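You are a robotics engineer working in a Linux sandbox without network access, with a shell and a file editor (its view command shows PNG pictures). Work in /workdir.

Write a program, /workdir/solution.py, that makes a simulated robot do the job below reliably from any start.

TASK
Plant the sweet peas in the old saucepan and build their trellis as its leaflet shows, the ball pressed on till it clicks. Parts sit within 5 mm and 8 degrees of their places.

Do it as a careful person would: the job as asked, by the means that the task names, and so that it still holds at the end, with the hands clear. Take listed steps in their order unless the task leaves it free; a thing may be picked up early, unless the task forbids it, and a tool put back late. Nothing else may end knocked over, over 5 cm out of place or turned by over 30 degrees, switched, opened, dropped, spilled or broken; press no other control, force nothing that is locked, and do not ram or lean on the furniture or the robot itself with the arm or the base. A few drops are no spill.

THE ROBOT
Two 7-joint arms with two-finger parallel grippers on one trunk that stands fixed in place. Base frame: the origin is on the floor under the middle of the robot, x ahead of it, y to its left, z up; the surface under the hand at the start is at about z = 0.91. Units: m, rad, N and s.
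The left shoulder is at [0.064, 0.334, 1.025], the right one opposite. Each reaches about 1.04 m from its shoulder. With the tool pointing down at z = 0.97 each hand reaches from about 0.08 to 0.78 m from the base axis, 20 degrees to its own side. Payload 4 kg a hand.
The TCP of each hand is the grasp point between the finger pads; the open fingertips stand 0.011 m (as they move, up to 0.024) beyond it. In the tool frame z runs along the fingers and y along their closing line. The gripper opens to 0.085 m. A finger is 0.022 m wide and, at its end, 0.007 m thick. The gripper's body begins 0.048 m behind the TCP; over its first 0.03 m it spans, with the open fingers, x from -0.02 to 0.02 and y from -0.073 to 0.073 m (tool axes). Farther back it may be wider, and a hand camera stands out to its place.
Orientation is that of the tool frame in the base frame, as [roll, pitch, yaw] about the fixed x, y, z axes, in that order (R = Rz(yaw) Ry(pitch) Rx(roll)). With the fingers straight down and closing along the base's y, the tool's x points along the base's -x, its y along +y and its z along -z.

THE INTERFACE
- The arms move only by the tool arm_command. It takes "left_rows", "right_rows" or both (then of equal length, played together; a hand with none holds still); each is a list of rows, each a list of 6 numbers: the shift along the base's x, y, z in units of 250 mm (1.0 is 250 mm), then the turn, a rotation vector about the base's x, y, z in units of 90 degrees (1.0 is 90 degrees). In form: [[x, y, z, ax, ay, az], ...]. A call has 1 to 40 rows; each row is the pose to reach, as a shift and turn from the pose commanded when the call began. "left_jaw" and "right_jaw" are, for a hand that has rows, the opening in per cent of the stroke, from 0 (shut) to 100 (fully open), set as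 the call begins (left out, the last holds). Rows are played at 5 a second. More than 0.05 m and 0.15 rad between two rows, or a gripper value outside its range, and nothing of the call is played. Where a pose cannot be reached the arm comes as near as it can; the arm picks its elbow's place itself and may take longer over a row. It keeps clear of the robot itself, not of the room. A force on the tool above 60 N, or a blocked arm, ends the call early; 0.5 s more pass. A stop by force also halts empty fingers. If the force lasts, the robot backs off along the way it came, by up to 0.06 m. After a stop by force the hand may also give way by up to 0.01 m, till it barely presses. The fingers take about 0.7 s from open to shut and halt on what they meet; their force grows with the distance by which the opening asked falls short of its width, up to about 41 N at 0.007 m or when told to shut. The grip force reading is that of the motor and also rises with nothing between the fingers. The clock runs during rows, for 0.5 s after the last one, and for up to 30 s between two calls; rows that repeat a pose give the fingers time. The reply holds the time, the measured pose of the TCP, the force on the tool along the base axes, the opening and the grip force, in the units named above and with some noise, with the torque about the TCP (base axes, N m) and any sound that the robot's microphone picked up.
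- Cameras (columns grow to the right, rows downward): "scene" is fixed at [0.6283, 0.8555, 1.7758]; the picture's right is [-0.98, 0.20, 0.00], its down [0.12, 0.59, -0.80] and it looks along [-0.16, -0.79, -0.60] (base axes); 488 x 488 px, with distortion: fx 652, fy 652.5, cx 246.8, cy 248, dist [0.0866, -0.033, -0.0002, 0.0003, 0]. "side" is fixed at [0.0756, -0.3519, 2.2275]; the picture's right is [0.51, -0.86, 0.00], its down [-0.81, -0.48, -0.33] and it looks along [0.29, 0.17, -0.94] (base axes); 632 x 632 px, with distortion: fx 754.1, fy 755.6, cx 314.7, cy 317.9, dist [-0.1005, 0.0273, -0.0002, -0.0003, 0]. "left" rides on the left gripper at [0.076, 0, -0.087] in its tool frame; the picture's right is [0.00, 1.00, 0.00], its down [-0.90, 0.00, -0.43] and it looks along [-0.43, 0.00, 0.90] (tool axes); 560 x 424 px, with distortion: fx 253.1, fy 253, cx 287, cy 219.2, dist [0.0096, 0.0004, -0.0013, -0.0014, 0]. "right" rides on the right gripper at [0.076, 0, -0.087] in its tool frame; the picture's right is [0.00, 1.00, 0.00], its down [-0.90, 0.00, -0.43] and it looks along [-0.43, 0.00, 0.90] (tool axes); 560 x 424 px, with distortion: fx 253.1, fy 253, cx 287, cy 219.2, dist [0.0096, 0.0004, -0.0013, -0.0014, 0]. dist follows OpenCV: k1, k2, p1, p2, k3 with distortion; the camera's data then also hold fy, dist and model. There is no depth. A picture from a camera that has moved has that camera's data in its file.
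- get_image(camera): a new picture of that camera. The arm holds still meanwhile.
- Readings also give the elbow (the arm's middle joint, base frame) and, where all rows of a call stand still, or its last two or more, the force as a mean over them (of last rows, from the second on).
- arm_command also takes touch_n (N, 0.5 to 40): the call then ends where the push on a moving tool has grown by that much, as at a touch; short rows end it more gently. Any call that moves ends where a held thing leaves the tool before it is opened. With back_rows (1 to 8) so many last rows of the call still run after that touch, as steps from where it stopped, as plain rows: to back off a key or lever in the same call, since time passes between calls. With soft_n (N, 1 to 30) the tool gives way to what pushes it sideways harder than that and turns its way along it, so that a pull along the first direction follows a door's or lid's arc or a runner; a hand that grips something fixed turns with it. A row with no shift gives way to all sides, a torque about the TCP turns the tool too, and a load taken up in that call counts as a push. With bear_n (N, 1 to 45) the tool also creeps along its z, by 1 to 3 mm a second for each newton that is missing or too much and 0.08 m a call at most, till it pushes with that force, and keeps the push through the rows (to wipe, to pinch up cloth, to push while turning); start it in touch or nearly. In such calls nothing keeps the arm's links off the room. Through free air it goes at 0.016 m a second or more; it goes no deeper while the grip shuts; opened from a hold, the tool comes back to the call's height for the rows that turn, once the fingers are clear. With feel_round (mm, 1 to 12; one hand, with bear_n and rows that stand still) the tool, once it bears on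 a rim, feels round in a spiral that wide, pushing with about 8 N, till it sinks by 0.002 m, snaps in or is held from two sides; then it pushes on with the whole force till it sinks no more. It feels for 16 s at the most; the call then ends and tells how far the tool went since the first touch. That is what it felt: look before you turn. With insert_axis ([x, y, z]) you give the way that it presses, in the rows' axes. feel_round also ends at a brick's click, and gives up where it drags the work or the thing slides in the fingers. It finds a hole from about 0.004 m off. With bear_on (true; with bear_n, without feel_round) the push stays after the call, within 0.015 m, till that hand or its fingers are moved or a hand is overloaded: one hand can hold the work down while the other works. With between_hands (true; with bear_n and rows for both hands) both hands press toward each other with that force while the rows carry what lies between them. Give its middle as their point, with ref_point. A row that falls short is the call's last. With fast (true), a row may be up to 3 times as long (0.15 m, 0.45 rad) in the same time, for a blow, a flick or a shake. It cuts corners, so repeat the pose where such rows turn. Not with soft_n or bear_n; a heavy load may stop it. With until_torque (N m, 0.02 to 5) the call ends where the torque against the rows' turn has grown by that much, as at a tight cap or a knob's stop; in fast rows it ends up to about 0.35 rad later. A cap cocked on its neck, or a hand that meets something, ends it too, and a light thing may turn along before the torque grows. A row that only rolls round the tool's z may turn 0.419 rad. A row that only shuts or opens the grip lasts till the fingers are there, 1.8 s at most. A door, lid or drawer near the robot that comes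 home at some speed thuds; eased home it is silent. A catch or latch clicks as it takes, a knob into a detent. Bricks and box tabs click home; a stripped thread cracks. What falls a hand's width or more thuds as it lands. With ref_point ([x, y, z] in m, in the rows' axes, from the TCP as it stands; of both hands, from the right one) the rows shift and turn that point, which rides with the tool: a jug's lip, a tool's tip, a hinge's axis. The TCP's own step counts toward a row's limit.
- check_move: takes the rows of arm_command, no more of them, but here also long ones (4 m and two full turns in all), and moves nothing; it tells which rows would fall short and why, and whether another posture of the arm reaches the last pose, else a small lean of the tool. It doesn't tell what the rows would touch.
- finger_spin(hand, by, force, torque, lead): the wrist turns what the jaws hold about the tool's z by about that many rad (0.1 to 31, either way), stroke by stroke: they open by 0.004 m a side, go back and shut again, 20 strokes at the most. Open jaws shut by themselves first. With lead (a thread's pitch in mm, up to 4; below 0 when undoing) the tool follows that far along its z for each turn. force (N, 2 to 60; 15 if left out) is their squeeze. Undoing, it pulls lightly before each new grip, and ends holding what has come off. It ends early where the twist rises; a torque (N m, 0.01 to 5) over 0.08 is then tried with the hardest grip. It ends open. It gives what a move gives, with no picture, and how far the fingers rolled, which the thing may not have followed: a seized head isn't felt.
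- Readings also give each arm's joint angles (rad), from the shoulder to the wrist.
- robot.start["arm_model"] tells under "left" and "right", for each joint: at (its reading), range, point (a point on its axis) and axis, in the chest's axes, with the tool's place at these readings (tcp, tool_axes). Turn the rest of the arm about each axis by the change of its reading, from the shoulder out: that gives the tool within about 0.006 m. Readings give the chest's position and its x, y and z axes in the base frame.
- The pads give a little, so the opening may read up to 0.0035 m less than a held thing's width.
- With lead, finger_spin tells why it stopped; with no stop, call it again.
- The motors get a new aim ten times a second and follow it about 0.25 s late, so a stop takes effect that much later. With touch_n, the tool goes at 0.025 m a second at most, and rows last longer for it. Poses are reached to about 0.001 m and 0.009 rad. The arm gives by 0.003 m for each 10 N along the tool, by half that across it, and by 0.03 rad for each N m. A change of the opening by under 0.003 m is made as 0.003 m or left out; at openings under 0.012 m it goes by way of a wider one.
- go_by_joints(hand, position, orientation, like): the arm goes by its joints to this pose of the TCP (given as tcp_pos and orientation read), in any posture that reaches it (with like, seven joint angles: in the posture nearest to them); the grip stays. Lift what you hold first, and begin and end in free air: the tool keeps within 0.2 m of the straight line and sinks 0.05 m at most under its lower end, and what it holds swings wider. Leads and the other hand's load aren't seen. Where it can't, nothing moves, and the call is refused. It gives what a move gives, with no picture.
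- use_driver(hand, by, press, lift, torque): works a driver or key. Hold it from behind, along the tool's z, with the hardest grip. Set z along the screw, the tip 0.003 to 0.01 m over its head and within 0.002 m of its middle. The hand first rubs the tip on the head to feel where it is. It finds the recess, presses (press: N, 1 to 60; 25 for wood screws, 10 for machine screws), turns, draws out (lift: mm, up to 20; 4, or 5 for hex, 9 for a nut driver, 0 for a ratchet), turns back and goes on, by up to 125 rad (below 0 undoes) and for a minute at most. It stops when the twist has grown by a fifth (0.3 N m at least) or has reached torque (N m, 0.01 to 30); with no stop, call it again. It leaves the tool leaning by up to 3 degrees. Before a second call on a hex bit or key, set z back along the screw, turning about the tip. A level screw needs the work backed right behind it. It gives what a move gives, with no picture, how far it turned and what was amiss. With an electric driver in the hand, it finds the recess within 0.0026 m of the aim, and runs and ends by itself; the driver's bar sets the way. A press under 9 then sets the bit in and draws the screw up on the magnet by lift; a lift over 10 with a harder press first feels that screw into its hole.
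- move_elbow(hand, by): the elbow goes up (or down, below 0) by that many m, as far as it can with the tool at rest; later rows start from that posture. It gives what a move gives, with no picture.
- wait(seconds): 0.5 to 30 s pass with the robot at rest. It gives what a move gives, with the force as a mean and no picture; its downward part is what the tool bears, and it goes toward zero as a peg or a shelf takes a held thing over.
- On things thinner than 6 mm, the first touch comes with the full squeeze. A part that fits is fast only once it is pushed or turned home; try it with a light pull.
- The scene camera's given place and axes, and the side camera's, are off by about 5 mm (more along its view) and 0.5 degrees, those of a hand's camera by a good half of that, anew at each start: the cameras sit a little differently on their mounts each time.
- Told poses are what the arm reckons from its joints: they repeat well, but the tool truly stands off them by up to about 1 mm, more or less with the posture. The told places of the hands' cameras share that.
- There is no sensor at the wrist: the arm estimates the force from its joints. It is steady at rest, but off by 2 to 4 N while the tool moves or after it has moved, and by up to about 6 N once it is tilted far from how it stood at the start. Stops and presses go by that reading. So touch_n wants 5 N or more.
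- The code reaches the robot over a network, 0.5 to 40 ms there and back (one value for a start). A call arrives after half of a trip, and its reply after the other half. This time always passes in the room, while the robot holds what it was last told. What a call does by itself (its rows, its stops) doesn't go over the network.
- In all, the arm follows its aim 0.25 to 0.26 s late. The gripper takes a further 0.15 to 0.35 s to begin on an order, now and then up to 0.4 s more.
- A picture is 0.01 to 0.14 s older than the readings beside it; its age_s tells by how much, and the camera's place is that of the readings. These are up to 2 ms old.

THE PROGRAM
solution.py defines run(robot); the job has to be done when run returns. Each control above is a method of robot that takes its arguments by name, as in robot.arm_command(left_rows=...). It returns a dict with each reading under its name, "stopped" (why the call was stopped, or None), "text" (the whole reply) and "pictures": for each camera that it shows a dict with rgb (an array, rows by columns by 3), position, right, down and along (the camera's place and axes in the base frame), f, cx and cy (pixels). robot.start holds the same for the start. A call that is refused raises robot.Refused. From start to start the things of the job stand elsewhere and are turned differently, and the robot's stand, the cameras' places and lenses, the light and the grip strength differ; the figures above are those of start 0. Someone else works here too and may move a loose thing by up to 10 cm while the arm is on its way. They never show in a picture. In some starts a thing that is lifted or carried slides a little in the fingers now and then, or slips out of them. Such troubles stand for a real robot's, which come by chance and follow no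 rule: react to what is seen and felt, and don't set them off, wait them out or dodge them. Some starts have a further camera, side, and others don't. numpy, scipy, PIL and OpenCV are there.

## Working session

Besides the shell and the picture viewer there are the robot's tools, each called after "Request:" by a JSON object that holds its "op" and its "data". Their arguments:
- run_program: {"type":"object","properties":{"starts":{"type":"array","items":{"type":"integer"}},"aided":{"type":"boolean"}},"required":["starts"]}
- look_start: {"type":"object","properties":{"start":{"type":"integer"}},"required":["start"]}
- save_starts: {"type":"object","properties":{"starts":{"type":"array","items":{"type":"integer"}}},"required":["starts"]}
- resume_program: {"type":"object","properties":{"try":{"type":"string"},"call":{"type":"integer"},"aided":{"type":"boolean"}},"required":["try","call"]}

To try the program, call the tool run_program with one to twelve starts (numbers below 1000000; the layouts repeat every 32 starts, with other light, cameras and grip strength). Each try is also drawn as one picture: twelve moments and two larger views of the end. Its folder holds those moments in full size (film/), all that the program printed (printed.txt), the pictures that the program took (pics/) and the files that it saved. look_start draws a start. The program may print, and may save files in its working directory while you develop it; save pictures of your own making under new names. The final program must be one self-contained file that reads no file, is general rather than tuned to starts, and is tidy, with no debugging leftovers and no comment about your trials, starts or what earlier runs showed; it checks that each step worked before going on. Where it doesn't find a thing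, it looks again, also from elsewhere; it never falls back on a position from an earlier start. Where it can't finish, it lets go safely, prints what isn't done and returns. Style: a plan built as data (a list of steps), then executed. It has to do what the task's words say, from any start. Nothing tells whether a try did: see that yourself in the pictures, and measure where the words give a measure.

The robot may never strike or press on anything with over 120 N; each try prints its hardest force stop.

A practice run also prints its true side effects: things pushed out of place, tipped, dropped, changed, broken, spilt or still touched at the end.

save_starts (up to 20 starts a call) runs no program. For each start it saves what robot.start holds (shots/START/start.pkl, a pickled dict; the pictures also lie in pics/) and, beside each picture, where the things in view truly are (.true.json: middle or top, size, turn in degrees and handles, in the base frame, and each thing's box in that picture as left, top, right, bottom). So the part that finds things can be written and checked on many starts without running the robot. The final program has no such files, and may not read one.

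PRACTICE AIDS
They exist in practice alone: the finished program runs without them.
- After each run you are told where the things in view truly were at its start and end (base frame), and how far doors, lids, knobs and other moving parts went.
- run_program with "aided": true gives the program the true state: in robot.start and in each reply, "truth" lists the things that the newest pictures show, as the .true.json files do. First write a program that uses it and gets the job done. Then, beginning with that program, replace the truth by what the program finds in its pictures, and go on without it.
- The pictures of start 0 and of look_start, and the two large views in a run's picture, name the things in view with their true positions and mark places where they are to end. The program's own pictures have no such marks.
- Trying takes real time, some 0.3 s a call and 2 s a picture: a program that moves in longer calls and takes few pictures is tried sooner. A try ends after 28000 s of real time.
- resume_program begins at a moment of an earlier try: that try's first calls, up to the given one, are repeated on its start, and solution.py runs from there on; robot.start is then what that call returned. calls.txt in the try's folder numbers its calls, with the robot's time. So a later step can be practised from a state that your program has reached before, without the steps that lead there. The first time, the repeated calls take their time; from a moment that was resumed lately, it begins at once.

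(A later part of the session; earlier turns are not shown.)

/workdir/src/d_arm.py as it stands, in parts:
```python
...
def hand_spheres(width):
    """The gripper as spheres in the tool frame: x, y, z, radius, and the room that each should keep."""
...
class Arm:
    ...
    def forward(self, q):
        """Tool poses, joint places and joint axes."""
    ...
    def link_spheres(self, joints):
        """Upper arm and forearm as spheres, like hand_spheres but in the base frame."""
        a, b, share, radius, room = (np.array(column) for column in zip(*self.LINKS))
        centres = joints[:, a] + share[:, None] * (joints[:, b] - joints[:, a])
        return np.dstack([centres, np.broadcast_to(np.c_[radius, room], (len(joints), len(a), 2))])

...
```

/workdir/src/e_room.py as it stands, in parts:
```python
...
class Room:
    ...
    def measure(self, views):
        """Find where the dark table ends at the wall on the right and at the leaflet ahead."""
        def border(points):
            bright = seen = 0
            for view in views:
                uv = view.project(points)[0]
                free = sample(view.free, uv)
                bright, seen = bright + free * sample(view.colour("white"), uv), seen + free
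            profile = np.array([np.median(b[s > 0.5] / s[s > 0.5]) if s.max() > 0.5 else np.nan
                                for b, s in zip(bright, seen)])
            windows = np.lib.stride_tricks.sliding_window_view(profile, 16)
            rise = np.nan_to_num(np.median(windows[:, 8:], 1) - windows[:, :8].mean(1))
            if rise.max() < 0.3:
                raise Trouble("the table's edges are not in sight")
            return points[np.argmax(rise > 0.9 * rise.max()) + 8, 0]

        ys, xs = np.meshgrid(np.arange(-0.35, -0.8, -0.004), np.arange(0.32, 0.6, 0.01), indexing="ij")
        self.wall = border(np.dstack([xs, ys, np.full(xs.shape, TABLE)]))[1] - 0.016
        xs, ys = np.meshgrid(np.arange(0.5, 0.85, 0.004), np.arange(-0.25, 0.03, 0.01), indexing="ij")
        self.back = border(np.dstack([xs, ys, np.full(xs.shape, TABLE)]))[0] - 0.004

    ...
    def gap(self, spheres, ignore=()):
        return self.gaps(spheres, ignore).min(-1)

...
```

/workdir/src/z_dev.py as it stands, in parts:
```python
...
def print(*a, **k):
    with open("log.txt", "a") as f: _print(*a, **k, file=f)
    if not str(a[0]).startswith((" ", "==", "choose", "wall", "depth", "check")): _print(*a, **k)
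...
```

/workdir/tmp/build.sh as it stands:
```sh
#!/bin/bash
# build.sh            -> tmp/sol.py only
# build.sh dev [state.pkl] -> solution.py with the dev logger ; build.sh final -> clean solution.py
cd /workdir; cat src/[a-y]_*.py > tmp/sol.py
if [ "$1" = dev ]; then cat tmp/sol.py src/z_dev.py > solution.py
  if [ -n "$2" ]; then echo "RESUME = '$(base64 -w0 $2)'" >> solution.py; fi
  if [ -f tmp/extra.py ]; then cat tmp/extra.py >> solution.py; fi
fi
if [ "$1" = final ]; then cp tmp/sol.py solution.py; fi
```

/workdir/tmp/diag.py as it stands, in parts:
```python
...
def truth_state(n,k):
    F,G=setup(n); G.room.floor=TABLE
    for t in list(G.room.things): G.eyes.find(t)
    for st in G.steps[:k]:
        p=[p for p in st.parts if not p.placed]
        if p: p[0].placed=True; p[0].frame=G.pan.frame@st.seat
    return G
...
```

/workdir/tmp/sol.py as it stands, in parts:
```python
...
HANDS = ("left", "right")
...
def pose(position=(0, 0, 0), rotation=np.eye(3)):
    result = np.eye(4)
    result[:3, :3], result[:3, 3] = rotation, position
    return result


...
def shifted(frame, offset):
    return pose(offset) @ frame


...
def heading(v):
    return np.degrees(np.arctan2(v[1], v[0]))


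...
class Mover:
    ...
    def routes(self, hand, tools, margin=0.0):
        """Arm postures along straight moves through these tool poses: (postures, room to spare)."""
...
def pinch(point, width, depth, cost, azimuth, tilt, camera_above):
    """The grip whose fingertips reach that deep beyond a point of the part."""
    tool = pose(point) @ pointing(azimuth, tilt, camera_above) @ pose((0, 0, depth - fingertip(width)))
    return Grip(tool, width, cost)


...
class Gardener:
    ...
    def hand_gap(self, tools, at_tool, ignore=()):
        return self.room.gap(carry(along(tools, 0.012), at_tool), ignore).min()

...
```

```bash
cd /workdir; cut -c1-200 runs/008*/log.txt | grep -v "jaw=100" | head -90
```

```text
choose label right tilt 50 az -17 above 0 at [ 0.4865 -0.4402  0.9151]
  #109 t172 r arm jaw=38 p[ 0.46   -0.1036  1.0769] F[-1.3 -0.1 -0.4] w0.0317 g0  
  fit 114_confirm_0: LABEL [3.1 0.6 0.0|0.1 0.0 3.1] 80/93
  #115 t182 r arm  p[ 0.4335 -0.4357  1.0426] F[-7.9 15.7 -0.9] w0.0317 g1  
  #116 t182 r arm touch=8 p[ 0.4343 -0.4365  1.0421] F[-1.   1.  -0.3] w0.0317 g0 stopped in row 1 (right hand): TOUCH 
  #117 t183 r arm  p[ 0.4346 -0.435   1.042 ] F[-6.4 14.7  1. ] w0.0317 g0  
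Traceback (most recent call last):
  File "solution.py", line 1484, in run
    try: _run(Spy(robot))
         ~~~~^^^^^^^^^^^^
  File "solution.py", line 1378, in run
    Gardener(robot).work()
    ~~~~~~~~~~~~~~~~~~~~^^
  File "solution.py", line 1489, in work
    for step in s.steps[:4]: s.put(step, *s.take(step))
                                          ~~~~~~^^^^^^
  File "solution.py", line 1278, in take
    raise Trouble(f"the fingers met something on their way to the {part.name}")
<run_path>.Trouble: the fingers met something on their way to the label
```

```bash
cd /workdir; sed -i 's/\[1\] - 0.016$/[1]/; s/np.arange(-0.35, -0.8, -0.004)/np.arange(-0.35, -0.8, -0.002)/; s/np.arange(0.5, 0.85, 0.004)/np.arange(0.5, 0.85, 0.002)/; s/profile, 16)/profile, 32)/; s/windows\[:, 8:\], 1) - windows\[:, :8\]/windows[:, 16:], 1) - windows[:, :16]/; s/rise.max()) + 8, 0\]/rise.max()) + 16, 0]/' src/e_room.py; bash tmp/build.sh; cd tmp; cat > t4.py <<'E'
from diag import *
for n in map(int,sys.argv[1:]):
    G=truth_state(n,3); w=G.room.wall; G.room.wall=round(w/0.05)*0.05
    st=G.steps[3]; part=st.parts[0]; res=[]
    for az,tilt,(h,dep),above in product((0,-6,-12,-17,-22,-28,-34),(26,32,38,44,50,56,62,70,78),((0.083,0.004),),(0,1)):
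        g=pinch((0,0,h),0.016,dep,0,az,tilt,above); hold=part.frame@g.tool; tools=[hold@pose((0,0,-0.04)),hold,shifted(hold,0.042*Z)]
        a=G.hand_gap(tools[:2],hand_spheres(0.030)); b=G.hand_gap(tools[1:],hand_spheres(0.016),[part])
        if min(a,b)<-0.006: continue
        for hand in HANDS:
          r,sp=G.mover.routes(hand,tools,-0.01); arm=G.mover.arms[hand]
          if len(r):
            k=sp.argmax(); L=G.room.gap(arm.link_spheres(arm.forward(r[k])[1])).min()
            res.append((min(a,b,L),f'{hand[0]}{az}/{tilt}{"a" if above else ""}: {a*1000:.0f},{b*1000:.0f},{L*1000:.0f}'))
    res.sort(reverse=True); print(n,f'{w:.3f} gap {part.frame[1,3]-G.room.wall:.3f} x {part.frame[0,3]:.2f}',heading(part.frame[:3,0]).round(),len([r for r in res if r[0]>0]),' | '.join([r[1] for r in res if r[1][0]=='r'][:3]),' || ',' | '.join([r[1] for r in res if r[1][0]=='l'][:2]))
E
(python t4.py 0 1 2 3 4 5 6 7 > f1.txt & python t4.py 8 9 10 11 12 13 14 15 > f2.txt; wait); cat f1.txt f2.txt
```

```text
0 -0.496 gap 0.060 x 0.49 12.0 5 r-22/50a: -0,-1,35 | r-22/50: -0,-1,35 | r-22/44a: -2,-3,31  ||  l-28/78a: 7,5,40 | l-28/70a: 5,1,40
1 -0.548 gap 0.056 x 0.57 3.0 10 r-17/62a: 4,6,40 | r-17/62: 4,6,40 | r-22/62a: 6,3,40  ||  l-34/78a: 2,-0,40 | l-34/78: 2,-0,40
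2 -0.498 gap 0.073 x 0.54 0.0 56 r-6/56a: 7,10,32 | r-6/56: 7,10,33 | r-12/56a: 7,9,40  ||  l-12/70a: 7,15,40 | l-12/70: 7,15,40
3 -0.594 gap 0.084 x 0.61 21.0 9 r-22/78a: 7,9,21 | r-22/70a: 7,6,21 | r-22/70: 7,6,21  ||  
4 -0.494 gap 0.090 x 0.57 -23.0 106 r0/38a: 7,8,40 | r0/38: 7,8,40 | r0/56a: 7,18,40  ||  l0/56a: 7,18,40 | l0/56: 7,18,40
5 -0.494 gap 0.083 x 0.54 -7.0 71 r0/38a: 7,9,39 | r0/38: 7,9,39 | r0/56a: 7,19,40  ||  l-12/70a: 7,15,40 | l-12/70: 7,15,40
6 -0.492 gap 0.076 x 0.58 -4.0 68 r0/38a: 7,9,21 | r0/38: 7,9,21 | r0/56a: 7,11,26  ||  l-12/70a: 7,14,40 | l-12/70: 7,14,40
7 -0.546 gap 0.069 x 0.53 -12.0 60 r0/38a: 7,9,40 | r0/38: 7,9,40 | r0/56a: 7,14,40  ||  l-12/70a: 7,15,40 | l-12/70: 7,14,40
8 -0.492 gap 0.095 x 0.60 4.0 64 r0/38a: 7,9,10 | r0/38: 7,9,10 | r0/44a: 7,13,8  ||  l-17/70a: 7,11,40 | l-17/70: 7,11,40
9 -0.490 gap 0.080 x 0.59 8.0 38 r-12/62a: 7,12,31 | r-12/62: 7,12,31 | r-12/56a: 7,9,30  ||  l-22/78a: 7,9,40 | l-22/70a: 7,6,40
10 -0.596 gap 0.080 x 0.58 -12.0 55 r0/38a: 7,9,40 | r0/38: 7,9,40 | r0/56a: 7,19,40  ||  l-22/78a: 7,10,36 | l-28/78a: 7,5,40
11 -0.594 gap 0.119 x 0.55 0.0 45 r0/38a: 7,9,40 | r0/38: 7,9,40 | r0/56a: 7,18,40  ||  l-22/78a: 7,9,30 | l-22/78: 7,9,30
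12 -0.492 gap 0.116 x 0.52 -20.0 113 r0/38a: 7,9,40 | r0/38: 7,9,40 | r0/56a: 7,18,40  ||  l0/56a: 7,18,40 | l0/56: 7,18,40
13 -0.496 gap 0.089 x 0.53 -10.0 84 r0/38a: 7,9,40 | r0/38: 7,9,40 | r0/44a: 7,13,40  ||  l0/78a: 7,20,40 | l0/70a: 7,20,40
14 -0.494 gap 0.067 x 0.47 -3.0 47 r-12/50a: 7,7,40 | r-12/50: 7,7,40 | r-6/50a: 6,7,38  ||  l-12/70a: 7,15,40 | l-12/70: 7,15,40
  no truth for rack
15 -0.550 gap 0.084 x 0.53 -31.0 102 r0/38a: 7,9,40 | r0/38: 7,9,40 | r0/56a: 7,19,40  ||  l0/56a: 7,19,40 | l0/56: 7,19,40
```

```bash
cd /workdir; ls; wc -l src/*; cat tmp/build.sh; cat tmp/extra.py; ls runs tmp
```

```text
pics
runs
shots
solution.py
src
start0
tmp
   93 src/a_geometry.py
  113 src/b_shapes.py
  281 src/c_vision.py
  126 src/d_arm.py
   79 src/e_room.py
  244 src/f_mover.py
   96 src/g_plan.py
  128 src/h_eyes.py
  218 src/i_job.py
  107 src/z_dev.py
 1485 total
#!/bin/bash
# build.sh            -> tmp/sol.py only
# build.sh dev [state.pkl] -> solution.py with the dev logger ; build.sh final -> clean solution.py
cd /workdir; cat src/[a-y]_*.py > tmp/sol.py
if [ "$1" = dev ]; then cat tmp/sol.py src/z_dev.py > solution.py
  if [ -n "$2" ]; then echo "RESUME = '$(base64 -w0 $2)'" >> solution.py; fi
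  if [ -f tmp/extra.py ]; then cat tmp/extra.py >> solution.py; fi
fi
if [ "$1" = final ]; then cp tmp/sol.py solution.py; fi
def work(s):
    s.eyes.survey()
    for step in s.steps[:4]: s.put(step, *s.take(step))
Gardener.work = work
runs:
002_start0
003_start0
004_start8
005_start0
006_start0
007_start0
008_start0

tmp:
a.png
arm0.py
b.png
build.sh
cam.py
col.py
crop.py
dev.py
diag.py
extra.py
f1.txt
f2.txt
fake.py
kin.py
lib0.py
lib1.py
mont.py
scene_0.png
scene_1.png
show.py
side_0.png
side_1.png
sol.py
t1.py
t2.py
t3.py
t4.py
t5.py
truth.py
```

```bash
cd /workdir; cat src/a_geometry.py src/b_shapes.py
```

```text
"""Plant the sweet peas in the saucepan and build their trellis, as the leaflet shows.

The hand cameras find each part by fitting its outline. A small planner picks the
hand, the grip and the arm's posture. One hand carries the part while both cameras
line it up with its place. Lengths are in m, poses are 4 x 4 matrices.
"""
from dataclasses import dataclass, field
from itertools import product

import cv2
import numpy as np
from scipy.spatial import ConvexHull, cKDTree
from scipy.spatial.distance import cdist
from scipy.spatial.transform import Rotation

HANDS = ("left", "right")
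X, Y, Z = np.eye(3)
TABLE = 0.91


class Trouble(Exception):
    """Something did not go as planned; the step may be tried again."""


# ---------------------------------------------------------------- geometry

def unit(v):
    return v / np.linalg.norm(v, axis=-1, keepdims=True)


def turns(axis, angles):
    """Rotation matrices about one axis, for one angle or many (rad)."""
    x, y, z = axis
    k = np.array([[0, -z, y], [z, 0, -x], [-y, x, 0.0]])
    a = np.asarray(angles)[..., None, None]
    return np.eye(3) + np.sin(a) * k + (1 - np.cos(a)) * (k @ k)


def pose(position=(0, 0, 0), rotation=np.eye(3)):
    result = np.eye(4)
    result[:3, :3], result[:3, 3] = rotation, position
    return result


def turn(axis, degrees):
    return pose(rotation=turns(axis, np.radians(degrees)))


def twist(six):
    """The pose of a shift and a rotation vector."""
    return pose(six[:3], Rotation.from_rotvec(six[3:]).as_matrix())


def inverse(frame):
    return np.linalg.inv(frame)


def place(frame, points):
    return np.asarray(points) @ frame[:3, :3].T + frame[:3, 3]


def difference(start, end):
    """The shift and the rotation vector from one pose to another, in base axes."""
    turned = Rotation.from_matrix(end[:3, :3] @ start[:3, :3].T)
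    return np.r_[end[:3, 3] - start[:3, 3], turned.as_rotvec()]


def between(start, end, share):
    step = difference(start, end) * share
    return pose(start[:3, 3] + step[:3], twist(step)[:3, :3] @ start[:3, :3])


def shifted(frame, offset):
    return pose(offset) @ frame


def polar(radius, degrees, height=0.0):
    a = np.radians(degrees)
    return np.array([radius * np.cos(a), radius * np.sin(a), height])


def heading(v):
    return np.degrees(np.arctan2(v[1], v[0]))


def angle(a, b):
    return np.degrees(np.arccos(np.clip(unit(a) @ unit(b), -1, 1)))


def pointing(azimuth, tilt, camera_above):
    """The tool turned to an azimuth and tilted that far from straight down."""
    return turn(Z, azimuth) @ turn(Y, 180 - tilt) @ turn(Z, 180 * camera_above)


# ---------------------------------------------------------------- shapes

def lathe(profile, foot=(0, 0, 0)):
    """Corners of an upright round body with this profile of (radius, height)."""
    return np.array([polar(r, a, z) for r, z in profile for a in range(0, 360, 12)]) + foot


def block(low, high):
    return np.array(list(product(*zip(low, high))), float)


def tube(path, radius):
    """Convex pieces of a round bar along a path."""
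    path = np.array(path)
    tangents = unit(np.gradient(path, axis=0))
    side = unit(np.cross(tangents[0], tangents[len(path) // 2]))
    rings = [p + radius * turns(t, np.arange(16) * np.pi / 8) @ side for p, t in zip(path, tangents)]
    return [np.vstack(pair) for pair in zip(rings, rings[1:])]


def thin_out(points, cell):
    return points[np.unique(np.floor(points / cell).astype(int), axis=0, return_index=True)[1]]


class Shape:
    """A rigid body as convex pieces, each (colour, corners); a colour of None is not looked for."""

    def __init__(self, pieces, rough=1.0):
        self.pieces = [piece for piece in pieces if piece[0]]
        self.rough = rough
        self.solids = [corners for _, corners in pieces]
        skins = [(colour, self.skin(corners), corners.mean(0)) for colour, corners in pieces]
        self.cloud = thin_out(np.vstack([skin for _, skin, _ in skins]), 0.0025)
        self.sparse = thin_out(self.cloud, 0.009)
        self.tree = cKDTree(self.cloud)
        self.low, self.high = self.cloud.min(0), self.cloud.max(0)
        self.middle = (self.low + self.high) / 2
        self.inner = {}
        for colour, skin, middle in skins:
            if colour:
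                self.inner.setdefault(colour, []).append(middle + 0.7 * (skin - middle))

    @staticmethod
    def skin(corners):
        triangles = corners[ConvexHull(corners, qhull_options="QJ").simplices]
        areas = np.linalg.norm(np.cross(*(triangles[:, 1:] - triangles[:, :1]).transpose(1, 0, 2)), axis=1)
        random = np.random.default_rng(0)
        chosen = random.choice(len(triangles), int(areas.sum() / 6e-6) + 8, p=areas / areas.sum())
        return np.einsum("nk,nkd->nd", random.dirichlet([1, 1, 1], len(chosen)), triangles[chosen])


CIRCLE = 0.0645            # radius on which the canes stand
CANE_ANGLES = (0, 120, 240)
SOIL = 0.075               # heights in the pan, above the table
RIM = 0.105
HOLE_DEPTH, SLOT_DEPTH, FERRULE_DEPTH, SOCKET_DEPTH = 0.035, 0.035, 0.04, 0.016
CANE_LENGTH = 0.29
LOW_BEAD, HIGH_BEAD = 0.148, 0.224
PEG_FOOT, PEG_TOP = 0.063, 0.076
BALL_RADIUS, BALL_NECK = 0.015, 0.0245
HOLES = [polar(0.040, a, SOIL) for a in (60, 300, 180)]
FERRULES = [polar(CIRCLE, a, SOIL) for a in CANE_ANGLES]
SLOT = np.array([-0.0638, -0.036, SOIL])


def pan_wall():
    def stave(a):
        return np.array([polar(r, b, z) for r in (0.086, 0.0915) for b in (a, a + 15) for z in (SOIL, RIM)])
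    return [(None, stave(a)) for a in range(0, 360, 15)]


def hoop(colour, sleeve):
    ring = tube([polar(CIRCLE, a, 0.008) for a in range(0, 361, 10)], 0.0035)
    sleeves = [lathe([(sleeve, 0), (sleeve, 0.016)], polar(CIRCLE, a)) for a in CANE_ANGLES]
    return Shape([(colour, piece) for piece in ring + sleeves])


def dome_leg(a, along):
    """A point on a leg of the dome, from the socket (0) to the hub (90)."""
    return polar(CIRCLE * np.cos(np.radians(along)), a, 0.023 + 0.034 * np.sin(np.radians(along)))


def dome():
    pieces = [lathe([(0.012, 0.050), (0.012, PEG_FOOT)]),
              lathe([(0.004, PEG_FOOT), (0.004, PEG_TOP - 0.002), (0.0025, PEG_TOP)])]
    for a in CANE_ANGLES:
        pieces.append(lathe([(0.009, 0), (0.009, 0.021), (0.004, 0.025)], polar(CIRCLE, a)))
        pieces += tube([dome_leg(a, along) for along in range(0, 91, 10)], 0.0035)
    return Shape([("green", piece) for piece in pieces])


HANDLE = np.vstack([block((-0.011, 0.088, 0.068), (0.011, 0.089, 0.082)),
                    block((-0.011, 0.221, 0.090), (0.011, 0.223, 0.104))])
PAN = Shape([(None, lathe([(0.080, 0), (0.0915, 0.015), (0.0915, SOIL)])), (None, HANDLE)] + pan_wall())
SMALL_MARKS = Shape([("brass", lathe([(0.0086, -0.0002), (0.0086, 0)], p)) for p in FERRULES]
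                    + [("black", block((-0.0028, -0.0084, -0.0002), (0.0028, 0.0084, 0)) + SLOT)])
ALL_MARKS = Shape(SMALL_MARKS.pieces + [("black", lathe([(0.0183, -0.0002), (0.0183, 0)], p)) for p in HOLES])
RACK = Shape([("wood", block((-0.04, -0.1, 0), (0.04, 0.1, 0.04)))], rough=3.0)
SEEDLING = Shape([(None, lathe([(0.014, 0), (0.0165, 0.036)])),
                  ("green", lathe([(0.014, 0.037), (0.019, 0.045), (0.018, 0.064), (0.010, 0.076)]))], rough=5.0)
LABEL = Shape([("white", block((-0.0022, -0.008, 0), (0.0022, 0.008, 0.095)))])
CANE = Shape([("straw", lathe([(0.002, 0), (0.005, 0.008), (0.005, LOW_BEAD - 0.005)])),
              ("straw", lathe([(0.00375, LOW_BEAD), (0.00375, CANE_LENGTH - 0.008), (0.0012, CANE_LENGTH)])),
              ("green", lathe([(0.005, LOW_BEAD - 0.006), (0.011, LOW_BEAD - 0.002), (0.011, LOW_BEAD)])),
              ("green", lathe([(0.004, HIGH_BEAD - 0.007), (0.0066, HIGH_BEAD - 0.003), (0.004, HIGH_BEAD)]))])
BLUE_HOOP = hoop("blue", 0.0122)
WHITE_HOOP = hoop("white", 0.0095)
DOME = dome()
BALL = Shape([("yellow", lathe([(BALL_RADIUS * np.cos(a), BALL_NECK + BALL_RADIUS * np.sin(a))
                                for a in np.radians(np.arange(-84, 85, 12))])),
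              ("yellow", lathe([(0.009, 0), (0.009, 0.015)]))])
```

```bash
cd /workdir; cat src/c_vision.py
```

```text
# ---------------------------------------------------------------- seeing

# colour: (hue, half width of the hues, least saturation)
HUES = {"red": (4, 10, 0.35), "wood": (28, 7, 0.33), "straw": (44, 10, 0.27), "brass": (46, 14, 0.36),
        "yellow": (48, 12, 0.42), "green": (108, 30, 0.24), "blue": (217, 20, 0.26)}


def ramp(value, middle, width):
    return np.clip((value - middle) / width + 0.5, 0, 1)


def sample(image, uv, outside=0):
    uv = np.asarray(uv, np.float32)
    return cv2.remap(image, uv[..., 0], uv[..., 1], cv2.INTER_LINEAR, borderValue=outside)


def camera_pose(picture):
    axes = np.array([picture["right"], picture["down"], picture["along"]], float).T
    return pose(picture["position"], Rotation.from_matrix(axes).as_matrix())


class View:
    """One picture, with its camera's pose and the part of it that the robot does not cover."""

    def __init__(self, picture, hand, correction, spheres):
        self.hand = hand
        self.told = camera_pose(picture)
        self.frame = self.told @ correction
        self.focal = np.array([picture["f"], picture.get("fy", picture["f"])])
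        self.centre = np.array([picture["cx"], picture["cy"]])
        self.dist = np.asarray(picture.get("dist", np.zeros(5)), float)
        image = cv2.GaussianBlur(np.asarray(picture["rgb"], np.float32), (0, 0), 0.7)
        usable = image[(image.min(2) > 25) & (image.max(2) < 245)]
        self.image = image / np.median(usable / usable.mean(1, keepdims=True), 0)
        self.hsv = cv2.cvtColor(self.image / 255, cv2.COLOR_RGB2HSV)
        self.maps = {}
        self.free = self.uncovered(spheres)
        self.depth = np.full(self.free.shape, 9.0, np.float32)

    def rays(self, uv):
        """Directions of these pixels in the base frame."""
        lens = np.array([[self.focal[0], 0, self.centre[0]], [0, self.focal[1], self.centre[1]], [0, 0, 1]])
        flat = cv2.undistortPoints(np.reshape(uv, (-1, 1, 2)).astype(float), lens, self.dist)[:, 0]
        return unit(np.c_[flat, np.ones(len(flat))]) @ self.frame[:3, :3].T

    def uncovered(self, spheres):
        height, width = self.image.shape[:2]
        grid = np.stack(np.meshgrid(np.arange(1.5, width, 4), np.arange(1.5, height, 4)), -1)
        towards = spheres[:, :3] - self.frame[:3, 3]
        distance, radius = np.linalg.norm(towards, axis=1), spheres[:, 3] + 0.001
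        apart = distance > radius + 0.005
        limit = np.sqrt(distance[apart] ** 2 - radius[apart] ** 2)
        hidden = (self.rays(grid).astype(np.float32) @ towards[apart].T.astype(np.float32) > limit).any(1)
        free = cv2.resize(np.float32(~hidden).reshape(grid.shape[:2]), (width, height))
        return cv2.erode(np.float32(free > 0.5), np.ones((7, 7)), borderValue=0)

    def project(self, points, frame=None):
        local = place(inverse(self.frame if frame is None else frame), points)
        depth = local[..., 2]
        x, y = np.clip(local[..., :2] / np.maximum(depth, 0.01)[..., None], -2, 2).T
        k1, k2, p1, p2, k3 = self.dist
        r2 = x * x + y * y
        scale = 1 + r2 * (k1 + r2 * (k2 + r2 * k3))
        bent = np.array([x * scale + 2 * p1 * x * y + p2 * (r2 + 2 * x * x),
                         y * scale + p1 * (r2 + 2 * y * y) + 2 * p2 * x * y]).T
        return np.where(depth[..., None] > 0.01, bent * self.focal + self.centre, -999.0), depth

    def colour(self, name):
        """How much each pixel looks like this colour; white and black count relative to their neighbours."""
        if name not in self.maps:
            hue, saturation, value = self.hsv.transpose(2, 0, 1)
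            if name == "white":
                result = np.log(self.image.min(2) + 12) / 1.1
            elif name == "black":
                result = -np.log(self.image.mean(2) + 6) / 0.9
            else:
                middle, width, least = HUES[name]
                off = np.abs((hue - middle + 180) % 360 - 180)
                result = ramp(width, off, 0.7 * width) * ramp(saturation, least, 0.2) * ramp(value, 0.06, 0.05)
            self.maps[name] = result.astype(np.float32)
        return self.maps[name]

    def heed(self, things):
        """Note how far off these things are at each pixel, for they hide what lies behind them."""
        height, width = np.array(self.free.shape) // 3 + 1
        nearest = np.full((height, width), 9.0, np.float32)
        for thing in things:
            uv, depth = self.project(place(thing.frame, thing.shape.cloud))
            u, v = np.floor(uv / 3).astype(int).T
            inside = (u >= 0) & (u < width) & (v >= 0) & (v < height)
            np.minimum.at(nearest, (v[inside], u[inside]), depth[inside])
        self.depth = cv2.resize(cv2.erode(nearest, np.ones((3, 3))), None, fx=3, fy=3, interpolation=cv2.INTER_NEAREST)

    def shows(self, uv, depth):
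        return sample(self.free, uv) * (sample(self.depth, uv) > np.asarray(depth) - 0.012)


def outline(shape, frame, view, camera):
    """Points on a shape's outline in a view (in the shape's frame), their outward normals and colours."""
    covered = np.zeros(view.free.shape, np.uint8)
    points, normals, colours = [np.zeros((0, 3))], [np.zeros((0, 2))], []
    for colour, corners in shape.pieces:
        uv, depth = view.project(place(frame, corners), camera)
        if depth.min() < 0.02:
            continue
        hull = cv2.convexHull(uv.astype(np.float32), returnPoints=False)[:, 0]
        after = np.roll(hull, -1)
        sides = uv[after] - uv[hull]
        lengths = np.linalg.norm(sides, axis=1) + 1e-9
        marks = np.arange(1.0, lengths.sum(), 2.0)
        side = np.searchsorted(np.cumsum(lengths), marks)
        share = ((np.cumsum(lengths)[side] - marks) / lengths[side])[:, None]
        points.append(corners[hull[side]] * share + corners[after[side]] * (1 - share))
        normals.append(sides[side, ::-1] * (1, -1) / lengths[side, None])
        colours += [colour] * len(side)
        cv2.fillConvexPoly(covered, np.round(uv[hull] * 16).astype(np.int32), 255, shift=4)
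    points, normals, colours = np.vstack(points), np.vstack(normals), np.array(colours)
    if len(points):
        uv, depth = view.project(place(frame, points), camera)
        keep = (sample(covered, [uv + 2.2 * normals])[0] < 40) & (view.shows([uv], [depth])[0] > 0.9)
        points, normals, colours = points[keep], normals[keep], colours[keep]
    return points, normals, colours


def edges(view, uv, normals, colours, reach):
    """How far along each normal (pixels) the colour really ends, and how clearly."""
    offsets = np.arange(-reach - 2.5, reach + 2.6, 0.5)
    lines = uv[:, None] + offsets[:, None] * normals[:, None]
    likeness = np.zeros(lines.shape[:2], np.float32)
    for name in set(colours):
        likeness[colours == name] = sample(view.colour(name), lines[colours == name])
    inside = (likeness[:, :-10] + likeness[:, 2:-8]) / 2
    beyond = (likeness[:, 10:] + likeness[:, 8:-2]) / 2
    free = sample(view.free, lines)
    step = np.clip(inside - beyond, 0, 1) * np.minimum(free[:, :-10], free[:, 10:])
    pixels = sample(view.image, lines)
    slope = np.linalg.norm(pixels[:, 4:] - pixels[:, :-4], axis=2)
    before, at, behind = slope[:, 2:-4], slope[:, 3:-3], slope[:, 4:-2]
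    peak = (at >= before) & (at > behind)
    score = step * peak * np.sqrt(at) * np.exp(-0.5 * (offsets[5:-5] / reach) ** 2)
    best = np.arange(len(uv)), score.argmax(1)
    bend = np.minimum(before[best] + behind[best] - 2 * at[best], -1e-6)
    found = offsets[5:-5][best[1]] + 0.25 * (before[best] - behind[best]) / bend
    return found, np.where(score[best] > 0, ramp(step[best], 0.25, 0.3), 0)


@dataclass
class Guess:
    """Where a shape is thought to be, how sure that is (shift and turn in a pivot's axes), and how well it fits."""
    shape: Shape
    frame: np.ndarray
    doubt: tuple
    pivot: np.ndarray = None
    match: list = field(default_factory=list)
    count: list = field(default_factory=list)

    @property
    def quality(self):
        """The best share of the outline that one view confirms."""
        return max([m / max(c, 30) for m, c in zip(self.match, self.count)], default=0.0)


ON_TABLE = (0.02, 0.02, 0.0004, 0.002, 0.002, 0.3)
POSTURE_DOUBT = (0.0006, 0.0006, 0.0006, 0.002, 0.002, 0.002)
MOUNT_DOUBT = (0.004, 0.004, 0.004, 0.008, 0.008, 0.008)


def fit(guesses, views, reaches=(10, 6, 4, 2.5, 2.5), calibrate=False):
    """Move the guesses till their outlines lie on the pictures' edges. Returns the cameras' mount corrections."""
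    first_view, first_mount = 6 * len(guesses), 6 * (len(guesses) + len(views))
    first_blur = first_mount + 6 * len(HANDS)
    doubt = np.concatenate([g.doubt for g in guesses] + [POSTURE_DOUBT] * len(views)
                           + [np.multiply(MOUNT_DOUBT, 1 if calibrate else 1e-3)] * len(HANDS)
                           + [[0.3] * (len(guesses) * len(views))])
    state = np.zeros(len(doubt))
    starts = [g.frame for g in guesses]
    pivots = [pose(g.frame[:3, 3]) if g.pivot is None else g.pivot for g in guesses]

    def camera(j):
        mount = first_mount + 6 * HANDS.index(views[j].hand)
        own = first_view + 6 * j
        return views[j].frame @ twist(state[mount:mount + 6] + state[own:own + 6]), own, mount

    for reach in reaches:
        marks = []
        for (i, guess), (j, view) in product(enumerate(guesses), enumerate(views)):
            points, normals, colours = outline(guess.shape, guess.frame, view, camera(j)[0])
            if len(points):
                uv = view.project(place(guess.frame, points), camera(j)[0])[0]
                found, clear = edges(view, uv, normals, colours, reach * guess.shape.rough ** 0.7 // 0.5 * 0.5)
                marks.append((i, j, points, normals, (uv * normals).sum(1) + found, clear))
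        for _ in range(4):
            normal, gradient = np.diag(doubt ** -2.0), -state / doubt ** 2
            for guess in guesses:
                guess.match, guess.count = [0.0] * len(views), [0] * len(views)
            for i, j, points, normals, wanted, clear in marks:
                guess, (frame, own, mount) = guesses[i], camera(j)
                blur = first_blur + i * len(views) + j
                world = place(guess.frame, points)
                local = place(inverse(frame), world)
                miss = wanted - (views[j].project(world, frame)[0] * normals).sum(1) - state[blur]
                pull = normals * views[j].focal / local[:, 2:]
                pull = np.c_[pull, -(pull * local[:, :2]).sum(1) / local[:, 2]]
                pivot = pivots[i] @ pose(state[6 * i:6 * i + 3])
                at_pivot = pull @ frame[:3, :3].T @ pivot[:3, :3]
                rows = np.zeros((len(points), len(state)))
                rows[:, 6 * i:6 * i + 6] = np.c_[at_pivot, np.cross(place(inverse(pivot), world), at_pivot)]
                rows[:, own:own + 6] = rows[:, mount:mount + 6] = -np.c_[pull, np.cross(local, pull)]
                rows[:, blur] = 1
                spread = 0.22 * reach * guess.shape.rough
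                weight = clear / (1 + (miss / spread) ** 2) ** 2 / (spread + 0.3) ** 2 / guess.shape.rough
                normal += rows.T @ (rows * weight[:, None])
                gradient += rows.T @ (weight * miss)
                guess.match[j] = float((clear * (np.abs(miss) < 1.2 * guess.shape.rough)).sum())
                guess.count[j] = len(points)
            state += np.linalg.solve(normal, gradient)
            for i, guess in enumerate(guesses):
                guess.frame = pivots[i] @ twist(state[6 * i:6 * i + 6]) @ inverse(pivots[i]) @ starts[i]
    return {hand: twist(state[first_mount + 6 * k:first_mount + 6 * k + 6]) for k, hand in enumerate(HANDS)}


def probes(shape, frame):
    """Points in a resting shape and just beside it, as (colour, point, weight)."""
    random = np.random.default_rng(1)
    cloud = place(frame, shape.cloud)
    around = cloud[random.integers(len(cloud), size=1500)] + [polar(0.009, a) for a in random.uniform(0, 360, 1500)]
    around = around[cKDTree(cloud[:, :2]).query(around[:, :2])[0] > 0.006]
    result = []
    for colour, pieces in shape.inner.items():
        inner = thin_out(place(frame, np.vstack(pieces)), 0.002)
        outer = around[cKDTree(inner).query(around)[0] < 0.017]
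        for points, sign in ((inner, 1), (outer, -1)):
            points = points[random.permutation(len(points))[:70]]
            result += [(colour, point, sign / len(points) / len(shape.inner)) for point in points]
    return result


def search(shape, rests, yaws, views, area, number=4):
    """The likeliest poses of a shape that rests in one of these ways, as (score, pose), the best first."""
    cell, layer = 0.003, 0.008
    (x0, x1), (y0, y1) = area
    xs, ys = np.arange(x0, x1, cell), np.arange(y0, y1, cell)
    reach = int(max(np.linalg.norm(place(rest, shape.sparse)[:, :2], axis=1).max() for rest in rests) / cell) + 8
    grid = np.stack(np.meshgrid(x0 + cell * np.arange(-reach, len(xs) + reach),
                                y0 + cell * np.arange(-reach, len(ys) + reach), indexing="ij"), -1)
    layers = {}

    def seen_at(colour, level):
        if (colour, level) not in layers:
            total, weight = 0, 0
            for view in views:
                uv, depth = view.project(np.dstack([grid, np.full(grid.shape[:2], level * layer)]))
                likeness = view.colour(colour)
                if colour not in HUES:
                    likeness = np.clip(1.5 * (likeness - cv2.GaussianBlur(likeness, (0, 0), 12)), 0, 0.8)
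                free = view.shows(uv, depth)
                total, weight = total + free * sample(likeness, uv), weight + free
            layers[colour, level] = total / np.maximum(weight + 0.3, 1)
        return layers[colour, level]

    best, choice = np.full((len(xs), len(ys)), -1.0), np.zeros((len(xs), len(ys)), int)
    frames = []
    for rest in rests:
        marks = probes(shape, rest)
        for yaw in yaws:
            score = np.zeros(best.shape, np.float32)
            points = place(turn(Z, yaw), [point for _, point, _ in marks])
            for (colour, _, weight), (x, y, z) in zip(marks, points):
                i, j = reach + round(x / cell), reach + round(y / cell)
                score += weight * seen_at(colour, round(z / layer))[i:i + len(xs), j:j + len(ys)]
            choice[score > best] = len(frames)
            best = np.maximum(best, score)
            frames.append(turn(Z, yaw) @ rest)
    found = []
    for _ in range(number):
        i, j = np.unravel_index(best.argmax(), best.shape)
        found.append((float(best[i, j]), shifted(frames[choice[i, j]], (xs[i], ys[j], 0))))
        best[max(i - 11, 0):i + 12, max(j - 11, 0):j + 12] = -1
    return found
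```

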